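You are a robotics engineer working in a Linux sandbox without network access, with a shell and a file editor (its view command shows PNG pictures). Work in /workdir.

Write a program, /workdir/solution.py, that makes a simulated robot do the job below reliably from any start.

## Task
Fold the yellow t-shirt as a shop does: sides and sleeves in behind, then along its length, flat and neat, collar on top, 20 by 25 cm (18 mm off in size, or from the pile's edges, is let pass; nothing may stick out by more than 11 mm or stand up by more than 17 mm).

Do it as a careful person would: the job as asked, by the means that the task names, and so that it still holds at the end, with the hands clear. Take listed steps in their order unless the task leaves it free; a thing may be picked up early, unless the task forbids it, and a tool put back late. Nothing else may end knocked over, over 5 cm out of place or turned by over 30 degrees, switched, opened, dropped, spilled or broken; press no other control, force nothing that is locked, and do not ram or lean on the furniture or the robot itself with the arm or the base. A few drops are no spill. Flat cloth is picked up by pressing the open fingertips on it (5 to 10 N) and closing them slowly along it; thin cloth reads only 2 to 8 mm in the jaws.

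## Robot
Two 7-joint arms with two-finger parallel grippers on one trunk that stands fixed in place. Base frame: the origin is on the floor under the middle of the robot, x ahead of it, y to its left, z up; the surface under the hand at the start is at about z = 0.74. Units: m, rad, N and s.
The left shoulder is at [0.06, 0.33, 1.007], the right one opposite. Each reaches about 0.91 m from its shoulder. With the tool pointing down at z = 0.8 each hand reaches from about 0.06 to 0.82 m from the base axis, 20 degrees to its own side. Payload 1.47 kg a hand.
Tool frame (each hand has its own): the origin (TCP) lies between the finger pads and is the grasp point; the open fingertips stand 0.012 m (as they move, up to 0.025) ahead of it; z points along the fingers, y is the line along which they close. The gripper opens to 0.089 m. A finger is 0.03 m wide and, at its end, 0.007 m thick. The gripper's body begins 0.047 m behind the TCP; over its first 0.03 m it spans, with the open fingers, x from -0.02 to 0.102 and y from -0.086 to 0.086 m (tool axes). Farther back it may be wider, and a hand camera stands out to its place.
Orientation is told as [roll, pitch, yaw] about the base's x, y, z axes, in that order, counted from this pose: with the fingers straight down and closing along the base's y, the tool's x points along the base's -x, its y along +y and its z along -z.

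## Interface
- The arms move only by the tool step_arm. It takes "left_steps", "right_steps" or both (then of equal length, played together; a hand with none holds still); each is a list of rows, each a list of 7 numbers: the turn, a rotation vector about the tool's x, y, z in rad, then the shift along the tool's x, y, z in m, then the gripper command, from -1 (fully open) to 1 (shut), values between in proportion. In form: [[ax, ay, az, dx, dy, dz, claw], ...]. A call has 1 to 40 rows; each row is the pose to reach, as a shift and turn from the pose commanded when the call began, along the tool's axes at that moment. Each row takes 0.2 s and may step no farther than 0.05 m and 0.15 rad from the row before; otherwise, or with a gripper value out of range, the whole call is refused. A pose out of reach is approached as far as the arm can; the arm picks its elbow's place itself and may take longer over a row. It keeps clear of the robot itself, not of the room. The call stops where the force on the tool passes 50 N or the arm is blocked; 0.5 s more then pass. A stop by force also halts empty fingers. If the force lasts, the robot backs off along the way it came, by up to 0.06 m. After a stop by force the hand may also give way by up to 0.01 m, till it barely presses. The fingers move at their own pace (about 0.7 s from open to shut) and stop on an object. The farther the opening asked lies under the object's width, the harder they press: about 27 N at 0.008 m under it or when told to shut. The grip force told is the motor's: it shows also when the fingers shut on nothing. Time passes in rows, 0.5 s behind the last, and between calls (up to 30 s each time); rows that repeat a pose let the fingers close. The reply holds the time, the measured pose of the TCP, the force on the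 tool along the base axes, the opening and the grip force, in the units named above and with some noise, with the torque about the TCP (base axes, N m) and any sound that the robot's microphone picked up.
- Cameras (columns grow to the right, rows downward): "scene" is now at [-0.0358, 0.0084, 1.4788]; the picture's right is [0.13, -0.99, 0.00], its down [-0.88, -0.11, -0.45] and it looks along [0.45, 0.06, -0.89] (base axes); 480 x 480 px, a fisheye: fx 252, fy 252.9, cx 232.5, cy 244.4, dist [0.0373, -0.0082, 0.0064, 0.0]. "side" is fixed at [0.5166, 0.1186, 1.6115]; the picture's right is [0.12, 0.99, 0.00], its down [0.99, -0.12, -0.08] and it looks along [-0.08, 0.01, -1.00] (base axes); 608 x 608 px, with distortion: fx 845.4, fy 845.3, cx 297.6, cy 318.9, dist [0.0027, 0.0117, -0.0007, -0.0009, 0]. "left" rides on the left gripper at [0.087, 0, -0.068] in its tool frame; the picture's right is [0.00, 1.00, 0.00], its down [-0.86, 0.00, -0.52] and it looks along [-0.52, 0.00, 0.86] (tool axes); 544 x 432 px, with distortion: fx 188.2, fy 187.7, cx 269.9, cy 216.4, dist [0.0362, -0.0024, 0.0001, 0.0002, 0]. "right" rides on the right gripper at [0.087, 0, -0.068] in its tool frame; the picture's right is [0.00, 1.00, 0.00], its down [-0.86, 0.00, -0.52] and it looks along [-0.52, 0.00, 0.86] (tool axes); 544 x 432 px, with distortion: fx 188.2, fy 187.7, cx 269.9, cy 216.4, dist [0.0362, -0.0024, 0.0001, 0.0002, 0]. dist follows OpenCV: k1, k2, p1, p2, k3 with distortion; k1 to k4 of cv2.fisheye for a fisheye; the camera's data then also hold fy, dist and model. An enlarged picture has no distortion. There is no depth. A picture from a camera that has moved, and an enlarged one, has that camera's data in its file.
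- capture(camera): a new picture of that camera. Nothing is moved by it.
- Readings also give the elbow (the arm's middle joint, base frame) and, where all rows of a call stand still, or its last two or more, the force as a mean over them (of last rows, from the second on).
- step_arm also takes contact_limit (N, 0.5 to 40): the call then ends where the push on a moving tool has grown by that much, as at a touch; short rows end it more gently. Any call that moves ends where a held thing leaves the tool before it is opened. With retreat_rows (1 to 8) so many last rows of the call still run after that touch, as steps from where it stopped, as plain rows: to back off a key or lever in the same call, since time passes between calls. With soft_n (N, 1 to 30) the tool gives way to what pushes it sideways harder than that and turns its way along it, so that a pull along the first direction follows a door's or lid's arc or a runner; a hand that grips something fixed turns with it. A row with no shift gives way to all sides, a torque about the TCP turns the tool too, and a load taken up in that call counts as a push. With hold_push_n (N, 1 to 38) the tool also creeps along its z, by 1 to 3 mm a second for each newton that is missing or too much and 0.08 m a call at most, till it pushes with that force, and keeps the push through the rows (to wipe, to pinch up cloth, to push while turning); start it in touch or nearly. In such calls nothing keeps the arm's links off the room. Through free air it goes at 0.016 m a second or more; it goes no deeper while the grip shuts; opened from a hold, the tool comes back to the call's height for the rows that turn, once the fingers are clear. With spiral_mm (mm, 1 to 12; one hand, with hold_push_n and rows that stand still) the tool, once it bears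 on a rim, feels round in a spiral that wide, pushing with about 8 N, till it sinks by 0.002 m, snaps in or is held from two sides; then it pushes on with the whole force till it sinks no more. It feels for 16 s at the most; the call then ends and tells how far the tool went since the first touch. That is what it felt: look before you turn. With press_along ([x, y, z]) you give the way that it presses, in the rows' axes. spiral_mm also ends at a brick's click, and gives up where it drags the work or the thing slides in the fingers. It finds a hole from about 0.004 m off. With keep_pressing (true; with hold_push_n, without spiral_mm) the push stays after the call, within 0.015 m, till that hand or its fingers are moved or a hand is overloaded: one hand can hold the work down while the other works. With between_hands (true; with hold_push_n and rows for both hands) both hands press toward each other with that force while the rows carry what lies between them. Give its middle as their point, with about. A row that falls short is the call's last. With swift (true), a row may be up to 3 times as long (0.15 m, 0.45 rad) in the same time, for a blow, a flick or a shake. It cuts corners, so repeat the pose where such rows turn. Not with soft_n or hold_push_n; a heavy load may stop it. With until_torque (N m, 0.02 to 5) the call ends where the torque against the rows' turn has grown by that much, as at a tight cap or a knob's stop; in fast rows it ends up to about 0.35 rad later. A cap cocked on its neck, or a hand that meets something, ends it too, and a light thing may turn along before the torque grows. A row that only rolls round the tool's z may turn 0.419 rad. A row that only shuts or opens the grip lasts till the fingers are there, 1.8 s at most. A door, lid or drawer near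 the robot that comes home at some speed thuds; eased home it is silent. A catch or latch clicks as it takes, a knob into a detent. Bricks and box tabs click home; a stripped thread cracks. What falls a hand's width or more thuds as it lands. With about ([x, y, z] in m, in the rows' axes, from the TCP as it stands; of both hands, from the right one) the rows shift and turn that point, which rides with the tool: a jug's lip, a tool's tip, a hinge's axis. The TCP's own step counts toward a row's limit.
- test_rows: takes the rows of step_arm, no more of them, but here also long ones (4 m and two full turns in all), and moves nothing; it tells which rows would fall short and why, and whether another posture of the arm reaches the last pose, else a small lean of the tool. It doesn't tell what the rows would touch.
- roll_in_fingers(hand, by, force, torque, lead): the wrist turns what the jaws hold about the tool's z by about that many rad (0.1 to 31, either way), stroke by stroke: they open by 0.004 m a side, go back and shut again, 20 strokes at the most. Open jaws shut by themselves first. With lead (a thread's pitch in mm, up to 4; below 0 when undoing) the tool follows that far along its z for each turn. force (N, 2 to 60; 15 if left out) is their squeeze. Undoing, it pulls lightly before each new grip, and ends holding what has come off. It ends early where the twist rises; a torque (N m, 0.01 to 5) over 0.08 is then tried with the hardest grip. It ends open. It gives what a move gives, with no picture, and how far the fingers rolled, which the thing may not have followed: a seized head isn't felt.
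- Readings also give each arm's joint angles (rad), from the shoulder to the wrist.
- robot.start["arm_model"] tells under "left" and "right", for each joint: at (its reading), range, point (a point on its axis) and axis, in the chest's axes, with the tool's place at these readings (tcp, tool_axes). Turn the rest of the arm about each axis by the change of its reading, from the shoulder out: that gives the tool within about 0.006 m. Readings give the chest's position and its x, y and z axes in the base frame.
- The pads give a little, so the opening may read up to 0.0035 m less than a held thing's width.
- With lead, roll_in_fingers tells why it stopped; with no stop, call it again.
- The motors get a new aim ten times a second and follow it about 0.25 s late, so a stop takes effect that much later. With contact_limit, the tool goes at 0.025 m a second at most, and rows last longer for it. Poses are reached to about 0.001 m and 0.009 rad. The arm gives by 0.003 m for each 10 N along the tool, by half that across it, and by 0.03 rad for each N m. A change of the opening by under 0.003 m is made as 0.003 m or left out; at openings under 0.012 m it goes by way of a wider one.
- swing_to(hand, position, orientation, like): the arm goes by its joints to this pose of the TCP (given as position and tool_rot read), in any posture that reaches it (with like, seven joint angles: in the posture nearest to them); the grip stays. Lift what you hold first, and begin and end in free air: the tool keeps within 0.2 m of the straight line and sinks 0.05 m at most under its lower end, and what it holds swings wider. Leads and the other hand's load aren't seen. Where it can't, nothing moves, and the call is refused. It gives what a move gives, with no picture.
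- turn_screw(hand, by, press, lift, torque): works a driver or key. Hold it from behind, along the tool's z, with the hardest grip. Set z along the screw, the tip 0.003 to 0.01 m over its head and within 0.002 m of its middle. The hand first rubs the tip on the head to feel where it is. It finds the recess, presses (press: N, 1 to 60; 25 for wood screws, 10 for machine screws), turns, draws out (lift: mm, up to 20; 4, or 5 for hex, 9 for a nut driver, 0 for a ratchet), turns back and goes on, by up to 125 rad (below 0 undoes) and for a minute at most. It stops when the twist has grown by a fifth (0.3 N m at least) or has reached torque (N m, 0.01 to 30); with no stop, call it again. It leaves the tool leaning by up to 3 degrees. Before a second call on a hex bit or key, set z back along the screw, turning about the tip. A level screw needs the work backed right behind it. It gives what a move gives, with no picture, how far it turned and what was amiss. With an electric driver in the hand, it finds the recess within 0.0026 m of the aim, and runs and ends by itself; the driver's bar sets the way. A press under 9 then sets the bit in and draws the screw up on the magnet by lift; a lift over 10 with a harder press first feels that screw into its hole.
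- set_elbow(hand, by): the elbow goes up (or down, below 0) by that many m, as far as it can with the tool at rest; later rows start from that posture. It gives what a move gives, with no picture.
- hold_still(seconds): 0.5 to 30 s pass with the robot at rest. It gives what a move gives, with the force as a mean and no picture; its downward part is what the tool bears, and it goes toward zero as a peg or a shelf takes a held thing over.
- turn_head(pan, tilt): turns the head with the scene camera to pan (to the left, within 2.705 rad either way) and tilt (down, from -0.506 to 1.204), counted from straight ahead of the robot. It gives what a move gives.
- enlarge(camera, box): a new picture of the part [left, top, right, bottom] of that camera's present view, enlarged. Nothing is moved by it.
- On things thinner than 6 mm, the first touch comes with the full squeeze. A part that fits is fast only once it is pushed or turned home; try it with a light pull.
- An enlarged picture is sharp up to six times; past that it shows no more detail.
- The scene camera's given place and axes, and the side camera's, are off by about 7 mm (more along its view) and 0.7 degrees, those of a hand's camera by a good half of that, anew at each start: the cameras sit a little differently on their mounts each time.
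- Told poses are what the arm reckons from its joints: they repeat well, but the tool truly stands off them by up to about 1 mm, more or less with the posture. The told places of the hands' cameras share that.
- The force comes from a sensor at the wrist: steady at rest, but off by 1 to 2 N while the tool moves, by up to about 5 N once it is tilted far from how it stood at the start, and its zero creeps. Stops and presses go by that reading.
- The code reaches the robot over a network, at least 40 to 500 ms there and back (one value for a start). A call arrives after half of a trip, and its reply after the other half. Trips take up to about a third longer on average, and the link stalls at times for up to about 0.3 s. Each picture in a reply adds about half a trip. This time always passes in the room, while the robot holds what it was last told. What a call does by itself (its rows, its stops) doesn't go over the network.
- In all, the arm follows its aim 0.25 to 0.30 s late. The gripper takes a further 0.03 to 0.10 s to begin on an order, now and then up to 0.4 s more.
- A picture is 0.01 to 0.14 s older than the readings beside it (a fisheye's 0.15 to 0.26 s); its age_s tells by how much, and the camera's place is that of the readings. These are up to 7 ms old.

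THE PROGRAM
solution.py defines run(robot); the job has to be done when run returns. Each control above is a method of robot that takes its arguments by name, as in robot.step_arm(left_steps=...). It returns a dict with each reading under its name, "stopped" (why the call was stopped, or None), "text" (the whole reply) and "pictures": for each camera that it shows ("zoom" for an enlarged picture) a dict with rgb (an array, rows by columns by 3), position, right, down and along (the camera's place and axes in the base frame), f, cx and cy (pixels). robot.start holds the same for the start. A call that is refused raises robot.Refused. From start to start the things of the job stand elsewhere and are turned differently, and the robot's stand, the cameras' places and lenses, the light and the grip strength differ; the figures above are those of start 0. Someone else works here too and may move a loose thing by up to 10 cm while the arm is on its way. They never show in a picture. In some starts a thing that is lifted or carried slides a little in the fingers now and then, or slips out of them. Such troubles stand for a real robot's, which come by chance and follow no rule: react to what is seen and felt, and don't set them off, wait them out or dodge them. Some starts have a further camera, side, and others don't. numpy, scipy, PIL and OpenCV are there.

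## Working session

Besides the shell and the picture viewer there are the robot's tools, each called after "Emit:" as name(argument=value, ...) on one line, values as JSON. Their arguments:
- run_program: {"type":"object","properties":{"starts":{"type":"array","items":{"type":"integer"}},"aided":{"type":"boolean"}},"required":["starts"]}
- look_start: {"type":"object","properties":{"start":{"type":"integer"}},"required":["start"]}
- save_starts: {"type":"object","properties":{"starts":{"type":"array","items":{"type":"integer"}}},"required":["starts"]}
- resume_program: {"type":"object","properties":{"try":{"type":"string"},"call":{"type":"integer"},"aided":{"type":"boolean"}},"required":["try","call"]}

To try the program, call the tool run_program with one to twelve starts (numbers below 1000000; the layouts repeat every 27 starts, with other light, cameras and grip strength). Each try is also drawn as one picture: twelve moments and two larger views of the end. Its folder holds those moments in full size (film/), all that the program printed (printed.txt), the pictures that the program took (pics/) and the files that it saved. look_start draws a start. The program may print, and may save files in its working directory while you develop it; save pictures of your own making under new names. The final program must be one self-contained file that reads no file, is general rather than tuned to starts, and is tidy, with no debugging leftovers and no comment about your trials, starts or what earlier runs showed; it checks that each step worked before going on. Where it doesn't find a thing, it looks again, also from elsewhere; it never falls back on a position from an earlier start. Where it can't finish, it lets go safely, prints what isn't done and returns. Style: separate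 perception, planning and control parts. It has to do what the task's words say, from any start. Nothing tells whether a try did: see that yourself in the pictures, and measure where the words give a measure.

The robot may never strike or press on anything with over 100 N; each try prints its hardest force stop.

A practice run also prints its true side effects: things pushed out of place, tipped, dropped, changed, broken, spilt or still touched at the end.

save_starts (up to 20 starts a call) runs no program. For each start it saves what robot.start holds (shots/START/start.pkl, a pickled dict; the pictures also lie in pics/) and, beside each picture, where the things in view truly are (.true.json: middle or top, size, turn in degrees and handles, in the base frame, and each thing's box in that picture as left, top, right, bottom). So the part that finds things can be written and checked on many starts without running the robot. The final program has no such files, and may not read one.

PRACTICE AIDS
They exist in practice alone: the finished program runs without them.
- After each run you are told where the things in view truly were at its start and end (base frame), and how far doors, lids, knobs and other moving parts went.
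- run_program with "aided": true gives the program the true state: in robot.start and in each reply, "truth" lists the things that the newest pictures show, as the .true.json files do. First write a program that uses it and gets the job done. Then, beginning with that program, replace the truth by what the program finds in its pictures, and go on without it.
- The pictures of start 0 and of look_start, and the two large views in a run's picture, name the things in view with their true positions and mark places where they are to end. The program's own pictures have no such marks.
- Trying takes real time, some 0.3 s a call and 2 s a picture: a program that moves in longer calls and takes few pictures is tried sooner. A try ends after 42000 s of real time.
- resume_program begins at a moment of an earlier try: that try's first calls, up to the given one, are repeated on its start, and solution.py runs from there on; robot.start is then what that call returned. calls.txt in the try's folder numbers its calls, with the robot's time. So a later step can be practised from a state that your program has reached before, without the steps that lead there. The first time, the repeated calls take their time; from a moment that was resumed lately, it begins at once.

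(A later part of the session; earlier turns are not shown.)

Emit:
run_program(starts=[0,1,2,4,5,7,8,9,10,11,15,18], aided=true)

```text
start 0: the program ran to its end; ended at 90 s after 32 calls; force stops 0; side effects: none; picture: runs/004_start0/film.png
truly, at the start (base frame, m): yellow t-shirt middle [0.606, 0.206, 0.766], its own corners (two of the hem, then the upper outer ends) [[0.546, 0.207, 0.746], [0.589, 0.239, 0.742], [0.602, 0.171, 0.741], [0.664, 0.34, 0.747]], the middle of its top edge [0.658, 0.225, 0.742], 20% lying open
truly, at the end (base frame, m): yellow t-shirt middle [0.801, -0.04, 0.747], its own corners (two of the hem, then the upper outer ends) [[0.587, 0.124, 0.742], [0.599, -0.187, 0.747], [0.825, -0.179, 0.763], [0.871, 0.199, 0.766]], the middle of its top edge [0.845, -0.078, 0.747], 68% lying open
1] w0.0052 | r: p[0.521, 0.0064, 0.7612] F[-1.3, -0.7, 6.3] w0.0704
      own [[0.702, -0.073, 0.756], [0.828, -0.21, 0.75], [0.535, -0.131, 0.741], [0.753, 0.224, 0.84]] neck [0.543, 0.132, 0.742] open 0.61 top 0.842
   resync right [0.001  0.     0.0062] 0.01
[22] pinched t 69.6 wall 2102 | l: p[0.7306, 0.2297, 0.8413] F[0.3, 0.1, -0.2] w0.0052 | r: p[0.522, 0.0064, 0.7674] F[0.7, 0.1, 6.0] w0.0056
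      own [[0.701, -0.072, 0.755], [0.829, -0.213, 0.75], [0.524, -0.103, 0.741], [0.753, 0.224, 0.84]] neck [0.534, 0.103, 0.747] open 0.57 top 0.841
d 0.3143852095757687
[23] sleeves t 74.1 wall 2210 | l: p[0.3603, 0.1567, 1.2993] F[0.0, -0.1, -0.5] w0.0052 | r: p[0.3647, -0.157, 1.2961] F[-0.3, 0.2, 0.0] w0.0052
      own [[0.4, 0.112, 0.908], [0.406, -0.198, 0.908], [0.361, -0.129, 1.175], [0.379, 0.143, 1.303]] neck [0.358, -0.072, 1.223] open 0.15 top 1.306
   resync left [ 0.0002 -0.0479 -0.0006] 0.006
   resync right [ 0.0044  0.0485 -0.0043] 0.013
   TEXT ["stopped in row 7 (right hand): the force on the tool changed by as much as was asked; the commanded pose now lies on the row's line, as far along as the tool got"]
   STOPPED stopped in row 7 (right hand): the force on the tool changed by as much as was asked; the commanded pose now lies on the row's line, as far along as the tool got
[24] stretched t 76.0 wall 2286 | l: p[0.3602, 0.1793, 1.2994] F[0.2, -2.1, -0.1] w0.004 | r: p[0.3644, -0.1787, 1.2957] F[-0.1, 2.4, -0.4] w0.0052
      own [[0.392, 0.116, 0.916], [0.415, -0.189, 0.903], [0.355, -0.156, 1.173], [0.379, 0.166, 1.303]] neck [0.335, -0.075, 1.269] open 0.15 top 1.305
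[26] laid3 t 80.1 wall 2397 | l: p[0.8798, 0.1778, 0.7876] F[0.2, -2.9, 0.5] w0.004 | r: p[0.882, -0.178, 0.7911] F[-0.1, 3.6, 1.0] w0.0056
      own [[0.587, 0.124, 0.742], [0.599, -0.187, 0.747], [0.825, -0.179, 0.762], [0.902, 0.172, 0.792]] neck [0.859, -0.078, 0.766] open 0.65 top 0.801
[27] parked t 85.5 wall 2435 | l: p[0.4204, 0.5209, 1.0534] F[0.0, 0.0, -0.2] w0.0887 | r: p[0.4208, -0.5215, 1.0526] F[-0.1, 0.1, 0.1] w0.0887
      own [[0.587, 0.124, 0.742], [0.599, -0.187, 0.747], [0.825, -0.179, 0.763], [0.871, 0.199, 0.766]] neck [0.845, -0.078, 0.747] open 0.68 top 0.788
[29] view t 89.5 wall 2448 | l: p[0.5378, 0.0012, 1.1505] F[0.1, 0.0, -0.4] w0.0887 | r: p[0.4208, -0.5215, 1.0526] F[-0.2, 0.1, 0.1] w0.0887
      own [[0.587, 0.124, 0.742], [0.599, -0.187, 0.747], [0.825, -0.179, 0.763], [0.871, 0.199, 0.766]] neck [0.845, -0.078, 0.747] open 0.68 top 0.788

start 1: the program ran to its end; ended at 73 s after 29 calls; force stops 0; side effects: none; picture: runs/004_start1/film.png
truly, at the start (base frame, m): yellow t-shirt middle [0.552, 0.119, 0.766], its own corners (two of the hem, then the upper outer ends) [[0.5, 0.088, 0.746], [0.52, 0.138, 0.742], [0.566, 0.087, 0.741], [0.53, 0.263, 0.747]], the middle of its top edge [0.586, 0.162, 0.742], 20% lying open
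truly, at the end (base frame, m): yellow t-shirt middle [0.853, 0.002, 0.758], its own corners (two of the hem, then the upper outer ends) [[0.879, -0.054, 0.774], [0.737, 0.008, 0.741], [0.847, -0.19, 0.741], [0.85, 0.207, 0.769]], the middle of its top edge [0.775, 0.004, 0.764], 27% lying open

tip [ 0.532 -0.042] [-0.89510028 -0.44586487]
[17] let go t 46.8 wall 1599 | l: p[0.6883, 0.1454, 0.8397] F[-0.3, -0.1, -0.2] w0.0041 | r: p[0.6879, -0.1454, 0.8903] F[-0.3, -0.3, -0.4] w0.0499
      own [[0.586, 0.002, 0.77], [0.69, -0.17, 0.742], [0.549, -0.047, 0.741], [0.668, 0.152, 0.821]] neck [0.595, 0.184, 0.742] open 0.37 top 0.842
pinch right [ 0.554 -0.031  0.771  0.462  0.     0.     0.05 ]
[18] pressed t 48.9 wall 1665 | l: p[0.6882, 0.1454, 0.8398] F[-0.4, 0.1, -0.4] w0.0041 | r: p[0.5555, -0.0311, 0.7663] F[-0.9, -0.8, 5.0] w0.0505
      own [[0.586, 0.002, 0.768], [0.69, -0.17, 0.742], [0.55, -0.047, 0.741], [0.668, 0.152, 0.821]] neck [0.594, 0.184, 0.742] open 0.37 top 0.842
[19] pinched t 52.4 wall 1804 | l: p[0.6881, 0.1455, 0.8398] F[-0.4, -0.1, -0.4] w0.0041 | r: p[0.5572, -0.0311, 0.7684] F[0.4, -0.6, 6.8] w0.0049
      own [[0.587, 0.002, 0.77], [0.69, -0.17, 0.742], [0.544, -0.037, 0.741], [0.668, 0.153, 0.821]] neck [0.593, 0.18, 0.743] open 0.35 top 0.842
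d 0.23112838423698637
[20] sleeves t 56.3 wall 1927 | l: p[0.3175, 0.1155, 1.2997] F[-0.1, 0.7, -0.3] w0.0041 | r: p[0.3176, -0.1157, 1.3001] F[-0.4, 0.0, -0.2] w0.0043
      own [[0.316, -0.049, 1.295], [0.416, -0.08, 1.046], [0.323, -0.109, 1.264], [0.306, 0.127, 1.277]] neck [0.304, 0.014, 1.131] open 0.14 top 1.309
[21] stretched t 59.7 wall 2072 | l: p[0.3181, 0.1852, 1.3001] F[0.0, -0.9, -0.7] w0.0041 | r: p[0.3181, -0.1855, 1.2999] F[-0.3, 0.9, -0.6] w0.0043
      own [[0.332, -0.039, 1.302], [0.398, 0.009, 1.062], [0.324, -0.178, 1.264], [0.306, 0.197, 1.277]] neck [0.336, 0.004, 1.155] open 0.16 top 1.327
[23] laid3 t 63.7 wall 2208 | l: p[0.8386, 0.185, 0.7876] F[-0.2, -1.7, 0.2] w0.0041 | r: p[0.838, -0.1843, 0.7861] F[-0.3, 0.9, 0.3] w0.0043
      own [[0.854, -0.026, 0.793], [0.737, 0.011, 0.741], [0.846, -0.18, 0.749], [0.82, 0.19, 0.767]] neck [0.775, 0.014, 0.764] open 0.22 top 0.816
[24] parked t 68.8 wall 2281 | l: p[0.4205, 0.5201, 1.0506] F[0.2, -0.1, 0.1] w0.0887 | r: p[0.4205, -0.5199, 1.0502] F[-0.2, -0.4, -0.1] w0.0887
      own [[0.879, -0.054, 0.774], [0.737, 0.008, 0.741], [0.847, -0.19, 0.741], [0.85, 0.207, 0.769]] neck [0.775, 0.004, 0.764] open 0.27 top 0.804
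[26] view t 72.8 wall 2298 | l: p[0.4987, 0.0005, 1.1508] F[-0.4, 0.2, -0.1] w0.0887 | r: p[0.4204, -0.5199, 1.0503] F[-0.3, 0.0, 0.2] w0.0887
      own [[0.879, -0.054, 0.774], [0.737, 0.008, 0.741], [0.847, -0.19, 0.741], [0.85, 0.207, 0.769]] neck [0.775, 0.004, 0.764] open 0.27 top 0.804

start 2: the program ran to its end; ended at 97 s after 32 calls; force stops 0; side effects: none; picture: runs/004_start2/film.png
truly, at the start (base frame, m): yellow t-shirt middle [0.584, -0.057, 0.766], its own corners (two of the hem, then the upper outer ends) [[0.525, -0.065, 0.746], [0.562, -0.027, 0.742], [0.585, -0.092, 0.741], [0.619, 0.085, 0.747]], the middle of its top edge [0.632, -0.03, 0.742], 20% lying open
truly, at the end (base frame, m): yellow t-shirt middle [0.904, -0.054, 0.754], its own corners (two of the hem, then the upper outer ends) [[0.897, -0.178, 0.762], [0.76, -0.232, 0.76], [0.862, -0.209, 0.767], [0.892, 0.205, 0.75]], the middle of its top edge [0.896, -0.022, 0.751], 34% lying open
 w0.0035 | r: p[0.7166, -0.0607, 0.761] F[-0.7, 0.9, 5.0] w0.0711
      own [[0.677, -0.044, 0.742], [0.837, -0.204, 0.76], [0.773, -0.17, 0.741], [0.767, 0.251, 0.828]] neck [0.738, 0.1, 0.742] open 0.34 top 0.842
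   resync right [0.0009 0.0008 0.0069] 0.006
[22] pinched t 74.9 wall 2127 | l: p[0.7854, 0.2469, 0.8403] F[-0.8, -0.6, -0.1] w0.0035 | r: p[0.7175, -0.0599, 0.7679] F[0.3, 1.9, 7.4] w0.0066
      own [[0.686, -0.075, 0.748], [0.836, -0.208, 0.758], [0.772, -0.171, 0.741], [0.767, 0.251, 0.828]] neck [0.72, 0.076, 0.748] open 0.33 top 0.842
d 0.32245683432050254
[23] sleeves t 79.5 wall 2264 | l: p[0.4175, 0.1608, 1.2991] F[-1.0, -0.3, 0.1] w0.0035 | r: p[0.4218, -0.1604, 1.2964] F[0.3, 0.6, -0.5] w0.0063
      own [[0.421, -0.183, 1.268], [0.418, -0.184, 1.054], [0.415, -0.164, 1.186], [0.403, 0.169, 1.284]] neck [0.431, -0.041, 1.198] open 0.17 top 1.307
   resync left [ 0.0008 -0.0347 -0.0004] 0.008
   resync right [ 0.0053  0.035  -0.0032] 0.012
   TEXT ["stopped in row 9 (left hand): the force on the tool changed by as much as was asked; the commanded pose now lies on the row's line, as far along as the tool got"]
   STOPPED stopped in row 9 (left hand): the force on the tool changed by as much as was asked; the commanded pose now lies on the row's line, as far along as the tool got
[24] stretched t 82.0 wall 2342 | l: p[0.4168, 0.1965, 1.2996] F[-0.9, -2.9, 0.1] w0.0035 | r: p[0.4213, -0.1962, 1.2968] F[0.3, 3.0, -0.1] w0.0063
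      own [[0.417, -0.21, 1.251], [0.42, -0.209, 1.05], [0.413, -0.202, 1.186], [0.402, 0.204, 1.284]] neck [0.435, -0.047, 1.233] open 0.16 top 1.308
[26] laid3 t 86.2 wall 2429 | l: p[0.9012, 0.1943, 0.7872] F[-1.6, -4.8, -0.3] w0.0035 | r: p[0.8989, -0.1931, 0.7855] F[0.1, 4.6, 0.2] w0.0066
      own [[0.889, -0.207, 0.757], [0.747, -0.233, 0.76], [0.85, -0.214, 0.771], [0.888, 0.198, 0.77]] neck [0.907, -0.045, 0.752] open 0.3 top 0.801
[27] parked t 92.4 wall 2480 | l: p[0.4213, 0.5213, 1.052] F[0.3, 0.1, 0.1] w0.0889 | r: p[0.4191, -0.5207, 1.0507] F[0.1, 0.1, -0.1] w0.0889
      own [[0.897, -0.178, 0.762], [0.76, -0.232, 0.76], [0.862, -0.209, 0.767], [0.892, 0.205, 0.75]] neck [0.896, -0.022, 0.751] open 0.34 top 0.781
[29] view t 96.6 wall 2491 | l: p[0.5959, 0.0014, 1.1513] F[-1.0, -0.3, 0.1] w0.0889 | r: p[0.4195, -0.5207, 1.0506] F[0.0, 0.3, -0.1] w0.0889
      own [[0.897, -0.178, 0.762], [0.76, -0.232, 0.76], [0.862, -0.209, 0.767], [0.892, 0.205, 0.75]] neck [0.896, -0.022, 0.751] open 0.34 top 0.781

start 4: the program ran to its end; ended at 90 s after 32 calls; force stops 0; side effects: none; picture: runs/004_start4/film.png
truly, at the start (base frame, m): yellow t-shirt middle [0.483, 0.094, 0.766], its own corners (two of the hem, then the upper outer ends) [[0.425, 0.079, 0.746], [0.457, 0.122, 0.742], [0.488, 0.06, 0.741], [0.501, 0.239, 0.747]], the middle of its top edge [0.528, 0.127, 0.742], 21% lying open
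truly, at the end (base frame, m): yellow t-shirt middle [0.705, -0.022, 0.746], its own corners (two of the hem, then the upper outer ends) [[0.889, -0.192, 0.758], [0.61, -0.284, 0.754], [0.446, 0.014, 0.741], [0.893, 0.185, 0.752]], the middle of its top edge [0.656, 0.116, 0.742], 85% lying open
, -0.1] w0.0015 | r: p[0.3708, 0.0872, 0.762] F[0.5, -1.7, 7.1] w0.068
      own [[0.356, 0.119, 0.742], [0.386, -0.198, 0.742], [0.733, -0.245, 0.743], [0.707, 0.206, 0.808]] neck [0.638, -0.021, 0.742] open 0.73 top 0.813
   resync right [0.0002 0.     0.0062] 0.011
[22] pinched t 68.1 wall 1845 | l: p[0.6979, 0.2033, 0.8364] F[0.0, -0.1, -0.1] w0.0015 | r: p[0.371, 0.0872, 0.7682] F[1.3, 0.0, 7.2] w0.0033
      own [[0.372, 0.105, 0.744], [0.369, -0.188, 0.742], [0.73, -0.245, 0.743], [0.707, 0.206, 0.808]] neck [0.638, -0.021, 0.742] open 0.74 top 0.813
d 0.3535449900649138
[23] sleeves t 72.2 wall 1933 | l: p[0.3294, 0.1783, 1.297] F[0.5, -0.3, -0.4] w0.0015 | r: p[0.3321, -0.1751, 1.2982] F[0.1, 0.3, 0.0] w0.0033
      own [[0.351, -0.154, 1.287], [0.296, -0.124, 0.992], [0.361, -0.041, 0.786], [0.342, 0.175, 1.269]] neck [0.328, 0.156, 0.983] open 0.11 top 1.315
   resync left [-0.0008 -0.0376 -0.0026] 0.006
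   resync right [ 0.0022  0.0408 -0.0022] 0.007
   TEXT ["stopped in row 8 (right hand): the force on the tool changed by as much as was asked; the commanded pose now lies on the row's line, as far along as the tool got"]
   STOPPED stopped in row 8 (right hand): the force on the tool changed by as much as was asked; the commanded pose now lies on the row's line, as far along as the tool got
[24] stretched t 74.6 wall 1979 | l: p[0.3292, 0.2092, 1.2974] F[0.3, -2.6, -0.3] w0.0015 | r: p[0.3322, -0.206, 1.2978] F[0.1, 2.2, 0.0] w0.0033
      own [[0.352, -0.184, 1.287], [0.263, -0.217, 0.997], [0.361, 0.014, 0.823], [0.343, 0.205, 1.27]] neck [0.372, 0.128, 1.013] open 0.13 top 1.314
[26] laid3 t 79.5 wall 2135 | l: p[0.8505, 0.203, 0.7869] F[0.1, -3.2, 0.3] w0.0015 | r: p[0.8498, -0.2057, 0.7862] F[-0.2, 2.9, 1.2] w0.0035
      own [[0.873, -0.192, 0.773], [0.605, -0.282, 0.758], [0.446, 0.014, 0.741], [0.863, 0.203, 0.758]] neck [0.657, 0.116, 0.742] open 0.8 top 0.8
[27] parked t 83.9 wall 2187 | l: p[0.4206, 0.5195, 1.0488] F[0.0, -0.2, -0.1] w0.0889 | r: p[0.4198, -0.5202, 1.0513] F[-0.3, 0.0, 0.0] w0.0889
      own [[0.889, -0.192, 0.758], [0.61, -0.284, 0.754], [0.446, 0.014, 0.741], [0.893, 0.185, 0.752]] neck [0.656, 0.116, 0.742] open 0.85 top 0.778
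[29] view t 88.3 wall 2204 | l: p[0.5094, 0.0006, 1.1506] F[0.1, 0.0, -0.1] w0.0889 | r: p[0.4198, -0.5206, 1.0517] F[0.1, 0.1, 0.1] w0.0889
      own [[0.889, -0.192, 0.758], [0.61, -0.284, 0.754], [0.446, 0.014, 0.741], [0.893, 0.185, 0.752]] neck [0.656, 0.116, 0.742] open 0.85 top 0.778

start 5: the program ran to its end; ended at 70 s after 29 calls; force stops 0; side effects: none; picture: runs/004_start5/film.png
truly, at the start (base frame, m): yellow t-shirt middle [0.55, -0.12, 0.766], its own corners (two of the hem, then the upper outer ends) [[0.498, -0.149, 0.746], [0.52, -0.1, 0.742], [0.564, -0.153, 0.741], [0.535, 0.025, 0.747]], the middle of its top edge [0.587, -0.078, 0.742], 21% lying open
truly, at the end (base frame, m): yellow t-shirt middle [0.729, 0.014, 0.745], its own corners (two of the hem, then the upper outer ends) [[0.938, -0.171, 0.745], [0.612, -0.245, 0.746], [0.47, 0.051, 0.741], [0.882, 0.2, 0.765]], the middle of its top edge [0.68, 0.202, 0.742], 86% lying open
wall 1310 | l: p[0.7274, 0.248, 0.8399] F[-0.3, 0.4, 0.3] w0.0029 | r: p[0.59, -0.0514, 0.7646] F[0.3, -0.2, 5.0] w0.0504
      own [[0.586, -0.045, 0.743], [0.778, -0.221, 0.743], [0.73, -0.212, 0.741], [0.732, 0.248, 0.822]] neck [0.661, 0.047, 0.742] open 0.36 top 0.827
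[19] pinched t 50.0 wall 1399 | l: p[0.7275, 0.2479, 0.8399] F[-0.2, 0.4, 0.3] w0.0029 | r: p[0.5905, -0.0514, 0.7668] F[1.8, -0.1, 5.3] w0.0023
      own [[0.591, -0.045, 0.745], [0.768, -0.219, 0.743], [0.72, -0.211, 0.741], [0.732, 0.248, 0.822]] neck [0.654, 0.051, 0.742] open 0.37 top 0.827
d 0.3371840743570194
[20] sleeves t 53.7 wall 1504 | l: p[0.3579, 0.1681, 1.3] F[-0.4, 0.4, -0.6] w0.0029 | r: p[0.358, -0.1688, 1.3004] F[-0.5, 0.4, -0.2] w0.0023
      own [[0.374, -0.16, 1.285], [0.315, -0.229, 0.968], [0.346, 0.033, 0.777], [0.365, 0.165, 1.283]] neck [0.333, 0.186, 1.015] open 0.14 top 1.297
   resync left [-0.0005 -0.0203  0.    ] 0.006
   resync right [-0.0003  0.0198 -0.001 ] 0.007
   TEXT ["stopped in row 12 (right hand): the force on the tool changed by as much as was asked; the commanded pose now lies on the row's line, as far along as the tool got"]
   STOPPED stopped in row 12 (right hand): the force on the tool changed by as much as was asked; the commanded pose now lies on the row's line, as far along as the tool got
[21] stretched t 56.8 wall 1573 | l: p[0.3575, 0.2183, 1.3] F[-0.2, -2.6, 0.0] w0.0032 | r: p[0.3577, -0.2188, 1.299] F[0.0, 2.9, -0.3] w0.0023
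      own [[0.374, -0.21, 1.284], [0.352, -0.231, 0.959], [0.39, 0.05, 0.824], [0.365, 0.215, 1.283]] neck [0.4, 0.154, 1.024] open 0.12 top 1.295
[23] laid3 t 60.6 wall 1676 | l: p[0.8805, 0.2175, 0.791] F[0.1, -2.9, 1.1] w0.0036 | r: p[0.8804, -0.2195, 0.7917] F[-0.6, 4.5, 1.4] w0.0023
      own [[0.898, -0.217, 0.777], [0.589, -0.237, 0.746], [0.47, 0.051, 0.741], [0.888, 0.217, 0.774]] neck [0.679, 0.198, 0.742] open 0.85 top 0.785
[24] parked t 66.2 wall 1740 | l: p[0.4214, 0.5225, 1.0512] F[-0.2, 0.5, -0.3] w0.0888 | r: p[0.4204, -0.5213, 1.0516] F[-0.1, -0.1, 0.0] w0.0888
      own [[0.938, -0.171, 0.745], [0.612, -0.245, 0.746], [0.47, 0.051, 0.741], [0.882, 0.2, 0.765]] neck [0.68, 0.202, 0.742] open 0.86 top 0.769
[26] view t 70.1 wall 1753 | l: p[0.5396, 0.0026, 1.1511] F[-0.5, 0.7, -0.1] w0.0888 | r: p[0.4205, -0.5214, 1.0516] F[0.0, -0.1, -0.1] w0.0888
      own [[0.938, -0.171, 0.745], [0.612, -0.245, 0.746], [0.47, 0.051, 0.741], [0.882, 0.2, 0.765]] neck [0.68, 0.202, 0.742] open 0.86 top 0.769

start 7: the program ran to its end; ended at 10 s after 6 calls; force stops 0; side effects: none; picture: runs/004_start7/film.png
truly, at the start (base frame, m): yellow t-shirt middle [0.578, 0.218, 0.766], its own corners (two of the hem, then the upper outer ends) [[0.526, 0.188, 0.746], [0.546, 0.238, 0.742], [0.592, 0.186, 0.741], [0.557, 0.362, 0.747]], the middle of its top edge [0.612, 0.261, 0.742], 20% lying open
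truly, at the end (base frame, m): yellow t-shirt middle [0.578, 0.218, 0.766], its own corners (two of the hem, then the upper outer ends) [[0.526, 0.188, 0.746], [0.546, 0.238, 0.742], [0.592, 0.186, 0.741], [0.557, 0.362, 0.747]], the middle of its top edge [0.612, 0.261, 0.742], 20% lying open
began 1798666277.6479445
[0]  t 0.0 wall 0 | l: p[0.4177, 0.4862, 1.0313] F[0.0, 0.0, 0.0] w0.0888 | r: p[0.4631, 0.007, 1.0699] F[0.0, 0.0, 0.0] w0.0888
      own [[0.526, 0.188, 0.746], [0.546, 0.238, 0.742], [0.592, 0.186, 0.741], [0.557, 0.362, 0.747]] neck [0.612, 0.261, 0.742] open 0.2 top 0.82
pos True 0.05
   resync left [-0.001  -0.0172 -0.0101] 1.602
   resync right [0.02   0.2524 0.0095] 1.507
   TEXT ['left hand out of reach, approached as far as the arm can: row 13 (row 13: joint 7 at its end (1 is at the shoulder); short by 0.001 m and 0.087 rad)']
[2] parked t 4.6 wall 17 | l: p[0.419, 0.5028, 1.0399] F[0.0, -0.2, -0.2] w0.0888 | r: p[0.44, -0.2676, 1.0595] F[-0.1, 0.2, -0.1] w0.0888
      own [[0.526, 0.188, 0.746], [0.546, 0.238, 0.742], [0.592, 0.186, 0.741], [0.557, 0.362, 0.747]] neck [0.612, 0.261, 0.742] open 0.2 top 0.82
edge 0.3719999999999999
pinch left [ 0.561  0.337  0.771 -1.426  0.    -0.     0.05 ]
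   resync left [-0.1416  0.1653  0.2777] 0.176
   TEXT ['left hand out of reach, approached as far as the arm can: row 1 (row 1: joint 7 at its end (1 is at the shoulder); short by 0.047 m and 0.035 rad)']
[4] pressed t 6.3 wall 26 | l: p[0.419, 0.5026, 1.0403] F[0.0, 0.1, -0.1] w0.0828 | r: p[0.44, -0.2674, 1.0595] F[0.1, 0.3, -0.2] w0.0888
      own [[0.526, 0.188, 0.746], [0.546, 0.238, 0.742], [0.592, 0.186, 0.741], [0.557, 0.362, 0.747]] neck [0.612, 0.261, 0.742] open 0.2 top 0.82
[5] pinched t 8.9 wall 35 | l: p[0.4191, 0.5026, 1.0414] F[-0.1, 0.0, -0.5] w0.0 | r: p[0.44, -0.2674, 1.0595] F[0.1, 0.2, -0.1] w0.0888
      own [[0.526, 0.188, 0.746], [0.546, 0.238, 0.742], [0.592, 0.186, 0.741], [0.557, 0.362, 0.747]] neck [0.612, 0.261, 0.742] open 0.2 top 0.82
   resync left [-0.1234  0.502  -0.3197] 1.357
   TEXT ["left hand out of reach, approached as far as the arm can: row 3 (row 3: the arm would meet the robot's body; short by 0.041 m and 0.0 rad)"]
[6] hung t 10.2 wall 40 | l: p[0.4186, 0.502, 1.1203] F[-0.1, 0.3, -0.2] w0.0 | r: p[0.4407, -0.2673, 1.0596] F[0.0, 0.1, 0.0] w0.0888
      own [[0.526, 0.188, 0.746], [0.546, 0.238, 0.742], [0.592, 0.186, 0.741], [0.557, 0.362, 0.747]] neck [0.612, 0.261, 0.742] open 0.2 top 0.82
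LOST

start 8: the program ran to its end; ended at 86 s after 32 calls; force stops 0; side effects: none; picture: runs/004_start8/film.png
truly, at the start (base frame, m): yellow t-shirt middle [0.623, 0.155, 0.766], its own corners (two of the hem, then the upper outer ends) [[0.574, 0.121, 0.746], [0.59, 0.173, 0.742], [0.64, 0.124, 0.741], [0.592, 0.298, 0.747]], the middle of its top edge [0.655, 0.201, 0.742], 21% lying open
truly, at the end (base frame, m): yellow t-shirt middle [0.848, -0.029, 0.75], its own corners (two of the hem, then the upper outer ends) [[0.664, 0.16, 0.742], [0.627, -0.158, 0.747], [0.875, -0.201, 0.747], [0.906, 0.193, 0.744]], the middle of its top edge [0.858, -0.053, 0.748], 63% lying open
w0.004 | r: p[0.6067, -0.0227, 0.7606] F[-0.8, 0.5, 6.4] w0.0707
      own [[0.651, -0.036, 0.745], [0.786, -0.196, 0.742], [0.608, -0.112, 0.741], [0.716, 0.262, 0.821]] neck [0.637, 0.159, 0.744] open 0.48 top 0.834
   resync right [0.0011 0.0001 0.0067] 0.003
[22] pinched t 64.0 wall 1872 | l: p[0.7353, 0.258, 0.8363] F[0.2, 0.0, -0.6] w0.004 | r: p[0.6078, -0.0226, 0.7673] F[-1.1, -0.1, 6.8] w0.0053
      own [[0.649, -0.04, 0.761], [0.786, -0.196, 0.742], [0.601, -0.08, 0.741], [0.716, 0.262, 0.821]] neck [0.623, 0.132, 0.744] open 0.46 top 0.834
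d 0.3158379489548398
[23] sleeves t 67.8 wall 1978 | l: p[0.3655, 0.1562, 1.2963] F[0.2, 0.2, -1.1] w0.004 | r: p[0.3662, -0.1606, 1.2964] F[-0.5, 0.3, 0.0] w0.0047
      own [[0.398, 0.132, 0.947], [0.396, -0.182, 0.931], [0.39, -0.161, 1.226], [0.353, 0.165, 1.278]] neck [0.358, -0.03, 1.187] open 0.14 top 1.307
   resync left [ 0.0004 -0.0232 -0.0046] 0.003
   resync right [ 0.0009  0.0193 -0.0042] 0.008
   TEXT ["stopped in row 12 (left hand): the force on the tool changed by as much as was asked; the commanded pose now lies on the row's line, as far along as the tool got"]
   STOPPED stopped in row 12 (left hand): the force on the tool changed by as much as was asked; the commanded pose now lies on the row's line, as far along as the tool got
[24] stretched t 70.8 wall 2106 | l: p[0.3664, 0.2047, 1.2954] F[0.2, -2.3, -1.1] w0.0043 | r: p[0.3669, -0.2086, 1.2958] F[-0.2, 2.8, -0.3] w0.0053
      own [[0.425, 0.157, 0.978], [0.42, -0.161, 0.931], [0.391, -0.198, 1.223], [0.354, 0.214, 1.277]] neck [0.365, -0.043, 1.228] open 0.15 top 1.306
[26] laid3 t 74.9 wall 2216 | l: p[0.8856, 0.2029, 0.7892] F[0.2, -4.9, 0.1] w0.0043 | r: p[0.8872, -0.2061, 0.7904] F[0.3, 5.0, 0.7] w0.0053
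      own [[0.659, 0.158, 0.744], [0.627, -0.158, 0.748], [0.884, -0.207, 0.746], [0.871, 0.207, 0.77]] neck [0.866, -0.039, 0.753] open 0.6 top 0.801
[27] parked t 80.7 wall 2306 | l: p[0.4193, 0.5198, 1.0517] F[-0.1, -0.2, 0.2] w0.0887 | r: p[0.4205, -0.5216, 1.0521] F[-0.4, 0.5, -0.1] w0.0887
      own [[0.664, 0.16, 0.742], [0.627, -0.158, 0.747], [0.875, -0.201, 0.747], [0.906, 0.193, 0.744]] neck [0.858, -0.053, 0.748] open 0.63 top 0.79
[29] view t 85.0 wall 2324 | l: p[0.5457, 0.0006, 1.1505] F[0.2, 0.1, -0.6] w0.0887 | r: p[0.4207, -0.5213, 1.0519] F[-0.6, 0.4, 0.0] w0.0887
      own [[0.664, 0.16, 0.742], [0.627, -0.158, 0.747], [0.875, -0.201, 0.747], [0.906, 0.193, 0.744]] neck [0.858, -0.053, 0.748] open 0.63 top 0.79

start 9: the program ran to its end; ended at 11 s after 6 calls; force stops 0; side effects: none; picture: runs/004_start9/film.png
truly, at the start (base frame, m): yellow t-shirt middle [0.48, -0.146, 0.766], its own corners (two of the hem, then the upper outer ends) [[0.424, -0.167, 0.746], [0.453, -0.121, 0.742], [0.489, -0.18, 0.741], [0.485, 0.0, 0.747]], the middle of its top edge [0.522, -0.11, 0.742], 20% lying open
truly, at the end (base frame, m): yellow t-shirt middle [0.48, -0.146, 0.766], its own corners (two of the hem, then the upper outer ends) [[0.424, -0.167, 0.746], [0.453, -0.121, 0.742], [0.489, -0.18, 0.741], [0.485, 0.0, 0.747]], the middle of its top edge [0.522, -0.11, 0.742], 20% lying open
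began 1798666315.7382388
[0]  t 0.0 wall 0 | l: p[0.3853, 0.069, 1.0895] F[0.0, 0.0, 0.0] w0.0887 | r: p[0.4583, -0.352, 1.0691] F[0.0, 0.0, 0.0] w0.0887
      own [[0.424, -0.167, 0.746], [0.453, -0.121, 0.742], [0.489, -0.18, 0.741], [0.485, 0.0, 0.747]] neck [0.522, -0.11, 0.742] open 0.2 top 0.82
pos True 0.05
   resync left [-0.0179 -0.2343  0.0212] 1.631
   resync right [0.0215 0.0945 0.0107] 1.786
   TEXT ["right hand out of reach, approached as far as the arm can: row 12 (row 12: the arm would meet the robot's body; short by 0.008 m and 0.157 rad)"]
[2] parked t 4.6 wall 16 | l: p[0.4021, 0.2857, 1.0712] F[0.0, 0.1, 0.1] w0.0887 | r: p[0.4415, -0.4255, 1.0607] F[-0.2, -0.4, 0.1] w0.0887
      own [[0.424, -0.167, 0.746], [0.453, -0.121, 0.742], [0.489, -0.18, 0.741], [0.485, 0.0, 0.747]] neck [0.522, -0.11, 0.742] open 0.2 top 0.82
edge 0.2819999999999999
pinch right [ 0.484 -0.025  0.771  1.537  0.     0.     0.05 ]
   resync right [-0.0426 -0.399   0.2977] 0.242
   TEXT ["right hand out of reach, approached as far as the arm can: row 1 (row 1: the arm would meet the robot's body; short by 0.044 m and 0.017 rad)"]
[4] pressed t 6.3 wall 25 | l: p[0.4021, 0.2855, 1.0712] F[0.2, 0.0, -0.1] w0.0887 | r: p[0.4415, -0.424, 1.0603] F[0.2, -0.4, 0.3] w0.0847
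      own [[0.424, -0.167, 0.746], [0.453, -0.121, 0.742], [0.489, -0.18, 0.741], [0.485, 0.0, 0.747]] neck [0.522, -0.11, 0.742] open 0.2 top 0.82
[5] pinched t 9.2 wall 34 | l: p[0.4021, 0.2855, 1.0712] F[0.1, 0.1, -0.2] w0.0887 | r: p[0.4414, -0.4232, 1.0611] F[-0.2, -0.4, -0.1] w0.0
      own [[0.424, -0.167, 0.746], [0.453, -0.121, 0.742], [0.489, -0.18, 0.741], [0.485, 0.0, 0.747]] neck [0.522, -0.11, 0.742] open 0.2 top 0.82
   resync right [-0.0585 -0.4229 -0.3396] 1.418
   TEXT ["right hand out of reach, approached as far as the arm can: row 2 (row 2: the arm would meet the robot's body; short by 0.041 m and 0.0 rad)"]
[6] hung t 10.5 wall 40 | l: p[0.4021, 0.2855, 1.0712] F[0.1, 0.1, -0.2] w0.0887 | r: p[0.4415, -0.4229, 1.1004] F[0.3, 0.1, -0.1] w0.0
      own [[0.424, -0.167, 0.746], [0.453, -0.121, 0.742], [0.489, -0.18, 0.741], [0.485, 0.0, 0.747]] neck [0.522, -0.11, 0.742] open 0.2 top 0.82
LOST

start 10: the program ran to its end; ended at 15 s after 7 calls; force stops 1, the hardest at 149 N; side effects: none; picture: runs/004_start10/film.png
truly, at the start (base frame, m): yellow t-shirt middle [0.527, -0.169, 0.766], its own corners (two of the hem, then the upper outer ends) [[0.468, -0.17, 0.746], [0.51, -0.136, 0.742], [0.524, -0.204, 0.741], [0.58, -0.033, 0.747]], the middle of its top edge [0.579, -0.149, 0.742], 20% lying open
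truly, at the end (base frame, m): yellow t-shirt middle [0.527, -0.169, 0.766], its own corners (two of the hem, then the upper outer ends) [[0.468, -0.17, 0.746], [0.51, -0.136, 0.742], [0.524, -0.204, 0.741], [0.58, -0.033, 0.747]], the middle of its top edge [0.579, -0.149, 0.742], 20% lying open
1, 0.3, -0.1] w0.0889
      own [[0.468, -0.17, 0.746], [0.51, -0.136, 0.742], [0.524, -0.204, 0.741], [0.58, -0.033, 0.747]] neck [0.579, -0.149, 0.742] open 0.2 top 0.82
edge 0.22599999999999998
pinch right [ 0.575 -0.047  0.766 -0.372  0.    -0.     0.07 ]
   resync right [-0.1309 -0.4315  0.2752] 2.097
   TEXT ['right hand out of reach, approached as far as the arm can: row 1 (row 1: joint 7 at its end (1 is at the shoulder); short by 0.029 m and 0.122 rad)']
[4] over t 5.9 wall 24 | l: p[0.4418, 0.2609, 1.0779] F[0.1, 0.2, 0.1] w0.0889 | r: p[0.4437, -0.4785, 1.0416] F[0.2, 0.4, 0.0] w0.0889
      own [[0.468, -0.17, 0.746], [0.51, -0.136, 0.742], [0.524, -0.204, 0.741], [0.58, -0.033, 0.747]] neck [0.579, -0.149, 0.742] open 0.2 top 0.82
   resync right [ 0.0001  0.0005 -0.0025] 0.0
   TEXT ["right hand out of reach, approached as far as the arm can: row 2 (row 2: the arm would meet the robot's body; short by 0.0 m and 0.0 rad)"]
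[5] pressed t 7.2 wall 29 | l: p[0.4418, 0.2609, 1.0779] F[0.2, 0.1, 0.0] w0.0889 | r: p[0.4438, -0.478, 1.0391] F[-0.3, 0.3, -0.3] w0.0699
      own [[0.468, -0.17, 0.746], [0.51, -0.136, 0.742], [0.524, -0.204, 0.741], [0.58, -0.033, 0.747]] neck [0.579, -0.149, 0.742] open 0.2 top 0.82
   resync right [ 0.0244 -0.0435 -0.0154] 0.34
   TEXT ['stops so far: 1, the hardest at 149 N', 'stopped in row 4 (right hand): the force on the tool passed its limit at 149 N (the readings are from after the stop); the commanded pose is now the measured one']
   STOPPED stopped in row 4 (right hand): the force on the tool passed its limit at 149 N (the readings are from after the stop); the commanded pose is now the measured one
[6] pinched t 14.0 wall 56 | l: p[0.4428, 0.2307, 1.0816] F[-0.9, -1.6, 0.8] w0.0889 | r: p[0.4682, -0.5215, 1.0237] F[-3.4, -3.4, -0.6] w0.014
      own [[0.468, -0.17, 0.746], [0.51, -0.136, 0.742], [0.524, -0.204, 0.741], [0.58, -0.033, 0.747]] neck [0.579, -0.149, 0.742] open 0.2 top 0.82
   resync right [-0.0278 -0.5117 -0.3224] 1.408
   TEXT ["right hand out of reach, approached as far as the arm can: row 3 (row 3: the arm would meet the robot's body; short by 0.024 m and 0.0 rad)", 'stops so far: 1, the hardest at 149 N']
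[7] hung t 15.4 wall 64 | l: p[0.4449, 0.2337, 1.0806] F[0.4, 0.1, 0.1] w0.0889 | r: p[0.4722, -0.5117, 1.1176] F[0.0, 0.0, -0.4] w0.0
      own [[0.468, -0.17, 0.746], [0.51, -0.136, 0.742], [0.524, -0.204, 0.741], [0.58, -0.033, 0.747]] neck [0.579, -0.149, 0.742] open 0.2 top 0.82
LOST

start 11: the program ran to its end; ended at 74 s after 29 calls; force stops 0; side effects: none; picture: runs/004_start11/film.png
truly, at the start (base frame, m): yellow t-shirt middle [0.515, 0.086, 0.766], its own corners (two of the hem, then the upper outer ends) [[0.457, 0.072, 0.746], [0.491, 0.114, 0.742], [0.52, 0.052, 0.741], [0.537, 0.231, 0.747]], the middle of its top edge [0.561, 0.118, 0.742], 20% lying open
truly, at the end (base frame, m): yellow t-shirt middle [0.611, -0.018, 0.747], its own corners (two of the hem, then the upper outer ends) [[0.788, -0.223, 0.746], [0.47, -0.25, 0.742], [0.352, 0.032, 0.741], [0.787, 0.062, 0.759]], the middle of its top edge [0.562, 0.152, 0.742], 78% lying open
6, 0.2561, 0.8407] F[-0.1, 0.4, -0.3] w0.0022 | r: p[0.4433, -0.0379, 0.765] F[-0.4, -0.5, 4.4] w0.05
      own [[0.441, -0.046, 0.742], [0.697, -0.244, 0.743], [0.589, -0.228, 0.741], [0.633, 0.256, 0.815]] neck [0.543, 0.049, 0.742] open 0.42 top 0.821
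[19] pinched t 54.5 wall 1481 | l: p[0.6266, 0.2561, 0.8407] F[-0.2, 0.4, -0.2] w0.0022 | r: p[0.4443, -0.0374, 0.7671] F[1.3, -0.2, 5.3] w0.0032
      own [[0.443, -0.044, 0.741], [0.688, -0.243, 0.743], [0.581, -0.225, 0.741], [0.633, 0.256, 0.815]] neck [0.537, 0.051, 0.742] open 0.42 top 0.821
d 0.35325981939643236
[20] sleeves t 59.0 wall 1584 | l: p[0.2558, 0.1759, 1.2999] F[0.2, 0.3, -0.5] w0.0022 | r: p[0.2555, -0.1775, 1.2996] F[-0.3, 0.6, -0.5] w0.0029
      own [[0.263, -0.171, 1.275], [0.185, -0.18, 0.959], [0.314, 0.018, 0.765], [0.266, 0.168, 1.276]] neck [0.257, 0.183, 0.99] open 0.14 top 1.294
   resync left [-0.0005 -0.0276  0.0003] 0.004
   resync right [-0.0004  0.026  -0.0006] 0.008
   TEXT ["stopped in row 11 (right hand): the force on the tool changed by as much as was asked; the commanded pose now lies on the row's line, as far along as the tool got"]
   STOPPED stopped in row 11 (right hand): the force on the tool changed by as much as was asked; the commanded pose now lies on the row's line, as far along as the tool got
[21] stretched t 61.7 wall 1645 | l: p[0.2555, 0.219, 1.3003] F[0.2, -1.4, -0.4] w0.0022 | r: p[0.2556, -0.2206, 1.2994] F[-0.8, 2.7, -0.3] w0.0032
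      own [[0.263, -0.214, 1.274], [0.239, -0.239, 0.954], [0.264, 0.031, 0.815], [0.266, 0.212, 1.277]] neck [0.253, 0.158, 1.011] open 0.13 top 1.291
[23] laid3 t 65.8 wall 1747 | l: p[0.7768, 0.2149, 0.7864] F[0.0, -1.7, -0.8] w0.0022 | r: p[0.7737, -0.2196, 0.7825] F[-0.5, 2.1, -1.3] w0.0032
      own [[0.781, -0.217, 0.757], [0.474, -0.249, 0.743], [0.352, 0.032, 0.741], [0.787, 0.213, 0.762]] neck [0.548, 0.152, 0.742] open 0.79 top 0.777
[24] parked t 70.0 wall 1788 | l: p[0.4211, 0.5195, 1.0497] F[0.0, 0.4, 0.1] w0.0886 | r: p[0.4179, -0.5204, 1.0495] F[-0.2, -0.1, 0.6] w0.0889
      own [[0.788, -0.223, 0.746], [0.47, -0.25, 0.742], [0.352, 0.032, 0.741], [0.787, 0.062, 0.759]] neck [0.562, 0.152, 0.742] open 0.78 top 0.773
[26] view t 74.0 wall 1802 | l: p[0.4355, 0.0001, 1.1507] F[-0.1, 0.6, -0.6] w0.0886 | r: p[0.4189, -0.5202, 1.0494] F[-0.4, 0.2, 0.3] w0.0889
      own [[0.788, -0.223, 0.746], [0.47, -0.25, 0.742], [0.352, 0.032, 0.741], [0.787, 0.062, 0.759]] neck [0.562, 0.152, 0.742] open 0.78 top 0.773

start 15: the program ran to its end; ended at 62 s after 29 calls; force stops 0; side effects: none; picture: runs/004_start15/film.png
truly, at the start (base frame, m): yellow t-shirt middle [0.575, -0.024, 0.766], its own corners (two of the hem, then the upper outer ends) [[0.517, -0.039, 0.746], [0.549, 0.004, 0.742], [0.58, -0.058, 0.741], [0.593, 0.121, 0.747]], the middle of its top edge [0.62, 0.009, 0.742], 20% lying open
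truly, at the end (base frame, m): yellow t-shirt middle [0.77, 0.239, 0.762], its own corners (two of the hem, then the upper outer ends) [[0.697, 0.194, 0.775], [0.621, 0.195, 0.744], [0.692, 0.197, 0.741], [0.805, 0.338, 0.753]], the middle of its top edge [0.689, 0.269, 0.769], 21% lying open
ll 1380 | l: p[0.7298, 0.2192, 0.9051] F[0.4, 0.3, -0.7] w0.004 | r: p[0.6911, -0.1711, 0.9324] F[0.0, 0.6, -0.5] w0.0
      own [[0.667, 0.183, 0.773], [0.606, 0.198, 0.742], [0.686, 0.193, 0.741], [0.71, 0.224, 0.886]] neck [0.678, 0.255, 0.771] open 0.15 top 0.916
d 0.3931629051678197
   resync left [ 0.3102  0.0227 -0.3778] 0.258
   resync right [ 0.2703  0.0243 -0.361 ] 0.261
   TEXT ['right hand out of reach, approached as far as the arm can: row 1 (row 1: joint 1 at its end (1 is at the shoulder); short by 0.027 m and 0.0 rad)']
[20] sleeves t 48.8 wall 1413 | l: p[0.7302, 0.2193, 0.9222] F[0.2, 0.4, -0.9] w0.004 | r: p[0.6903, -0.1723, 0.939] F[0.0, 0.1, 0.0] w0.0
      own [[0.667, 0.184, 0.773], [0.606, 0.198, 0.742], [0.686, 0.193, 0.741], [0.711, 0.224, 0.903]] neck [0.678, 0.254, 0.771] open 0.14 top 0.933
[21] stretched t 52.3 wall 1523 | l: p[0.7301, 0.2881, 0.9221] F[0.2, 0.4, -0.9] w0.004 | r: p[0.6899, -0.2415, 0.9394] F[0.0, 0.2, -0.1] w0.0
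      own [[0.678, 0.195, 0.773], [0.614, 0.194, 0.742], [0.69, 0.197, 0.741], [0.71, 0.293, 0.903]] neck [0.677, 0.26, 0.769] open 0.15 top 0.933
   resync left [-0.1138  0.      0.0915] 0.207
   resync right [-0.1593  0.0009  0.1153] 0.183
   TEXT ['right hand out of reach, approached as far as the arm can: row 2 (row 2: joint 1 at its end (1 is at the shoulder); short by 0.023 m and 0.017 rad)']
[23] laid3 t 54.8 wall 1605 | l: p[0.7862, 0.2893, 0.8765] F[0.4, 0.4, -0.9] w0.004 | r: p[0.7407, -0.2414, 0.9003] F[-0.2, 0.1, -0.2] w0.0
      own [[0.692, 0.195, 0.776], [0.62, 0.194, 0.743], [0.692, 0.197, 0.741], [0.768, 0.293, 0.855]] neck [0.685, 0.264, 0.769] open 0.18 top 0.892
   resync left [ 0.3665 -0.2304 -0.1402] 0.511
   resync right [ 0.319   0.2783 -0.1387] 0.523
   TEXT ['right hand out of reach, approached as far as the arm can: row 2 (row 2: joint 1 at its end (1 is at the shoulder); short by 0.023 m and 0.0 rad)']
[24] parked t 57.1 wall 1667 | l: p[0.7865, 0.2896, 0.9098] F[0.4, 0.0, -0.6] w0.0496 | r: p[0.739, -0.2417, 0.9113] F[-0.2, -0.1, 0.2] w0.05
      own [[0.697, 0.194, 0.775], [0.621, 0.195, 0.744], [0.692, 0.197, 0.741], [0.805, 0.338, 0.753]] neck [0.689, 0.269, 0.769] open 0.21 top 0.823
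[26] view t 60.6 wall 1678 | l: p[0.6003, -0.0008, 1.1502] F[0.4, 0.4, -0.7] w0.0884 | r: p[0.739, -0.2423, 0.9108] F[-0.1, 0.0, 0.2] w0.05
      own [[0.697, 0.194, 0.775], [0.621, 0.195, 0.744], [0.692, 0.197, 0.741], [0.805, 0.338, 0.753]] neck [0.689, 0.269, 0.769] open 0.21 top 0.823

start 18: the program ran to its end; ended at 98 s after 32 calls; force stops 0; side effects: none; picture: runs/004_start18/film.png
truly, at the start (base frame, m): yellow t-shirt middle [0.464, -0.08, 0.766], its own corners (two of the hem, then the upper outer ends) [[0.409, -0.101, 0.746], [0.437, -0.055, 0.742], [0.473, -0.114, 0.741], [0.469, 0.066, 0.747]], the middle of its top edge [0.506, -0.043, 0.742], 21% lying open
truly, at the end (base frame, m): yellow t-shirt middle [0.684, 0.002, 0.746], its own corners (two of the hem, then the upper outer ends) [[0.776, -0.198, 0.75], [0.576, -0.255, 0.742], [0.431, 0.016, 0.741], [0.788, 0.203, 0.761]], the middle of its top edge [0.636, 0.201, 0.742], 80% lying open
.0036 | r: p[0.5333, -0.0524, 0.7593] F[-1.2, 1.2, 5.8] w0.0708
      own [[0.514, -0.04, 0.742], [0.687, -0.158, 0.766], [0.603, -0.172, 0.741], [0.613, 0.247, 0.826]] neck [0.574, 0.097, 0.745] open 0.33 top 0.841
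   resync right [0.0014 0.0008 0.0072] 0.006
[22] pinched t 73.6 wall 2394 | l: p[0.6315, 0.2423, 0.8398] F[0.0, 0.2, -0.2] w0.0036 | r: p[0.5347, -0.0516, 0.7665] F[-0.3, 1.3, 7.1] w0.004
      own [[0.518, -0.049, 0.748], [0.687, -0.158, 0.766], [0.604, -0.172, 0.741], [0.613, 0.247, 0.826]] neck [0.561, 0.081, 0.745] open 0.32 top 0.842
d 0.31799424523094755
[23] sleeves t 78.2 wall 2478 | l: p[0.2636, 0.1587, 1.3001] F[-0.3, 0.2, -0.3] w0.0036 | r: p[0.2612, -0.1571, 1.296] F[-0.3, 0.2, -0.6] w0.0036
      own [[0.259, -0.16, 1.271], [0.251, -0.207, 1.034], [0.342, 0.046, 0.831], [0.252, 0.17, 1.283]] neck [0.288, 0.18, 1.073] open 0.17 top 1.305
   resync left [ 0.0009 -0.0229 -0.0003] 0.003
   resync right [-0.0011  0.0246 -0.0037] 0.007
   TEXT ["stopped in row 12 (right hand): the force on the tool changed by as much as was asked; the commanded pose now lies on the row's line, as far along as the tool got"]
   STOPPED stopped in row 12 (right hand): the force on the tool changed by as much as was asked; the commanded pose now lies on the row's line, as far along as the tool got
[24] stretched t 81.4 wall 2525 | l: p[0.2629, 0.2061, 1.2997] F[-0.1, -2.6, -0.5] w0.0036 | r: p[0.2609, -0.2044, 1.2963] F[0.0, 2.9, -0.3] w0.0036
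      own [[0.259, -0.207, 1.271], [0.273, -0.252, 1.029], [0.308, 0.029, 0.851], [0.252, 0.217, 1.282]] neck [0.296, 0.202, 1.07] open 0.14 top 1.304
[26] laid3 t 86.2 wall 2620 | l: p[0.7823, 0.2009, 0.7867] F[0.1, -5.9, -0.1] w0.004 | r: p[0.7814, -0.2024, 0.7856] F[-0.3, 5.7, -0.3] w0.0036
      own [[0.776, -0.204, 0.76], [0.576, -0.255, 0.742], [0.431, 0.016, 0.741], [0.765, 0.206, 0.771]] neck [0.635, 0.201, 0.742] open 0.77 top 0.792
[27] parked t 91.7 wall 2663 | l: p[0.4186, 0.5211, 1.0511] F[0.0, 0.4, 0.1] w0.0888 | r: p[0.4196, -0.5218, 1.0524] F[0.1, -0.2, -0.2] w0.0888
      own [[0.776, -0.198, 0.75], [0.576, -0.255, 0.742], [0.431, 0.016, 0.741], [0.788, 0.203, 0.761]] neck [0.636, 0.201, 0.742] open 0.8 top 0.773
[29] view t 96.4 wall 2674 | l: p[0.4419, 0.0016, 1.1515] F[-0.2, 0.0, 0.3] w0.0888 | r: p[0.4205, -0.5215, 1.0524] F[0.0, 0.1, -0.1] w0.0888
      own [[0.776, -0.198, 0.75], [0.576, -0.255, 0.742], [0.431, 0.016, 0.741], [0.788, 0.203, 0.761]] neck [0.636, 0.201, 0.742] open 0.8 top 0.773
```

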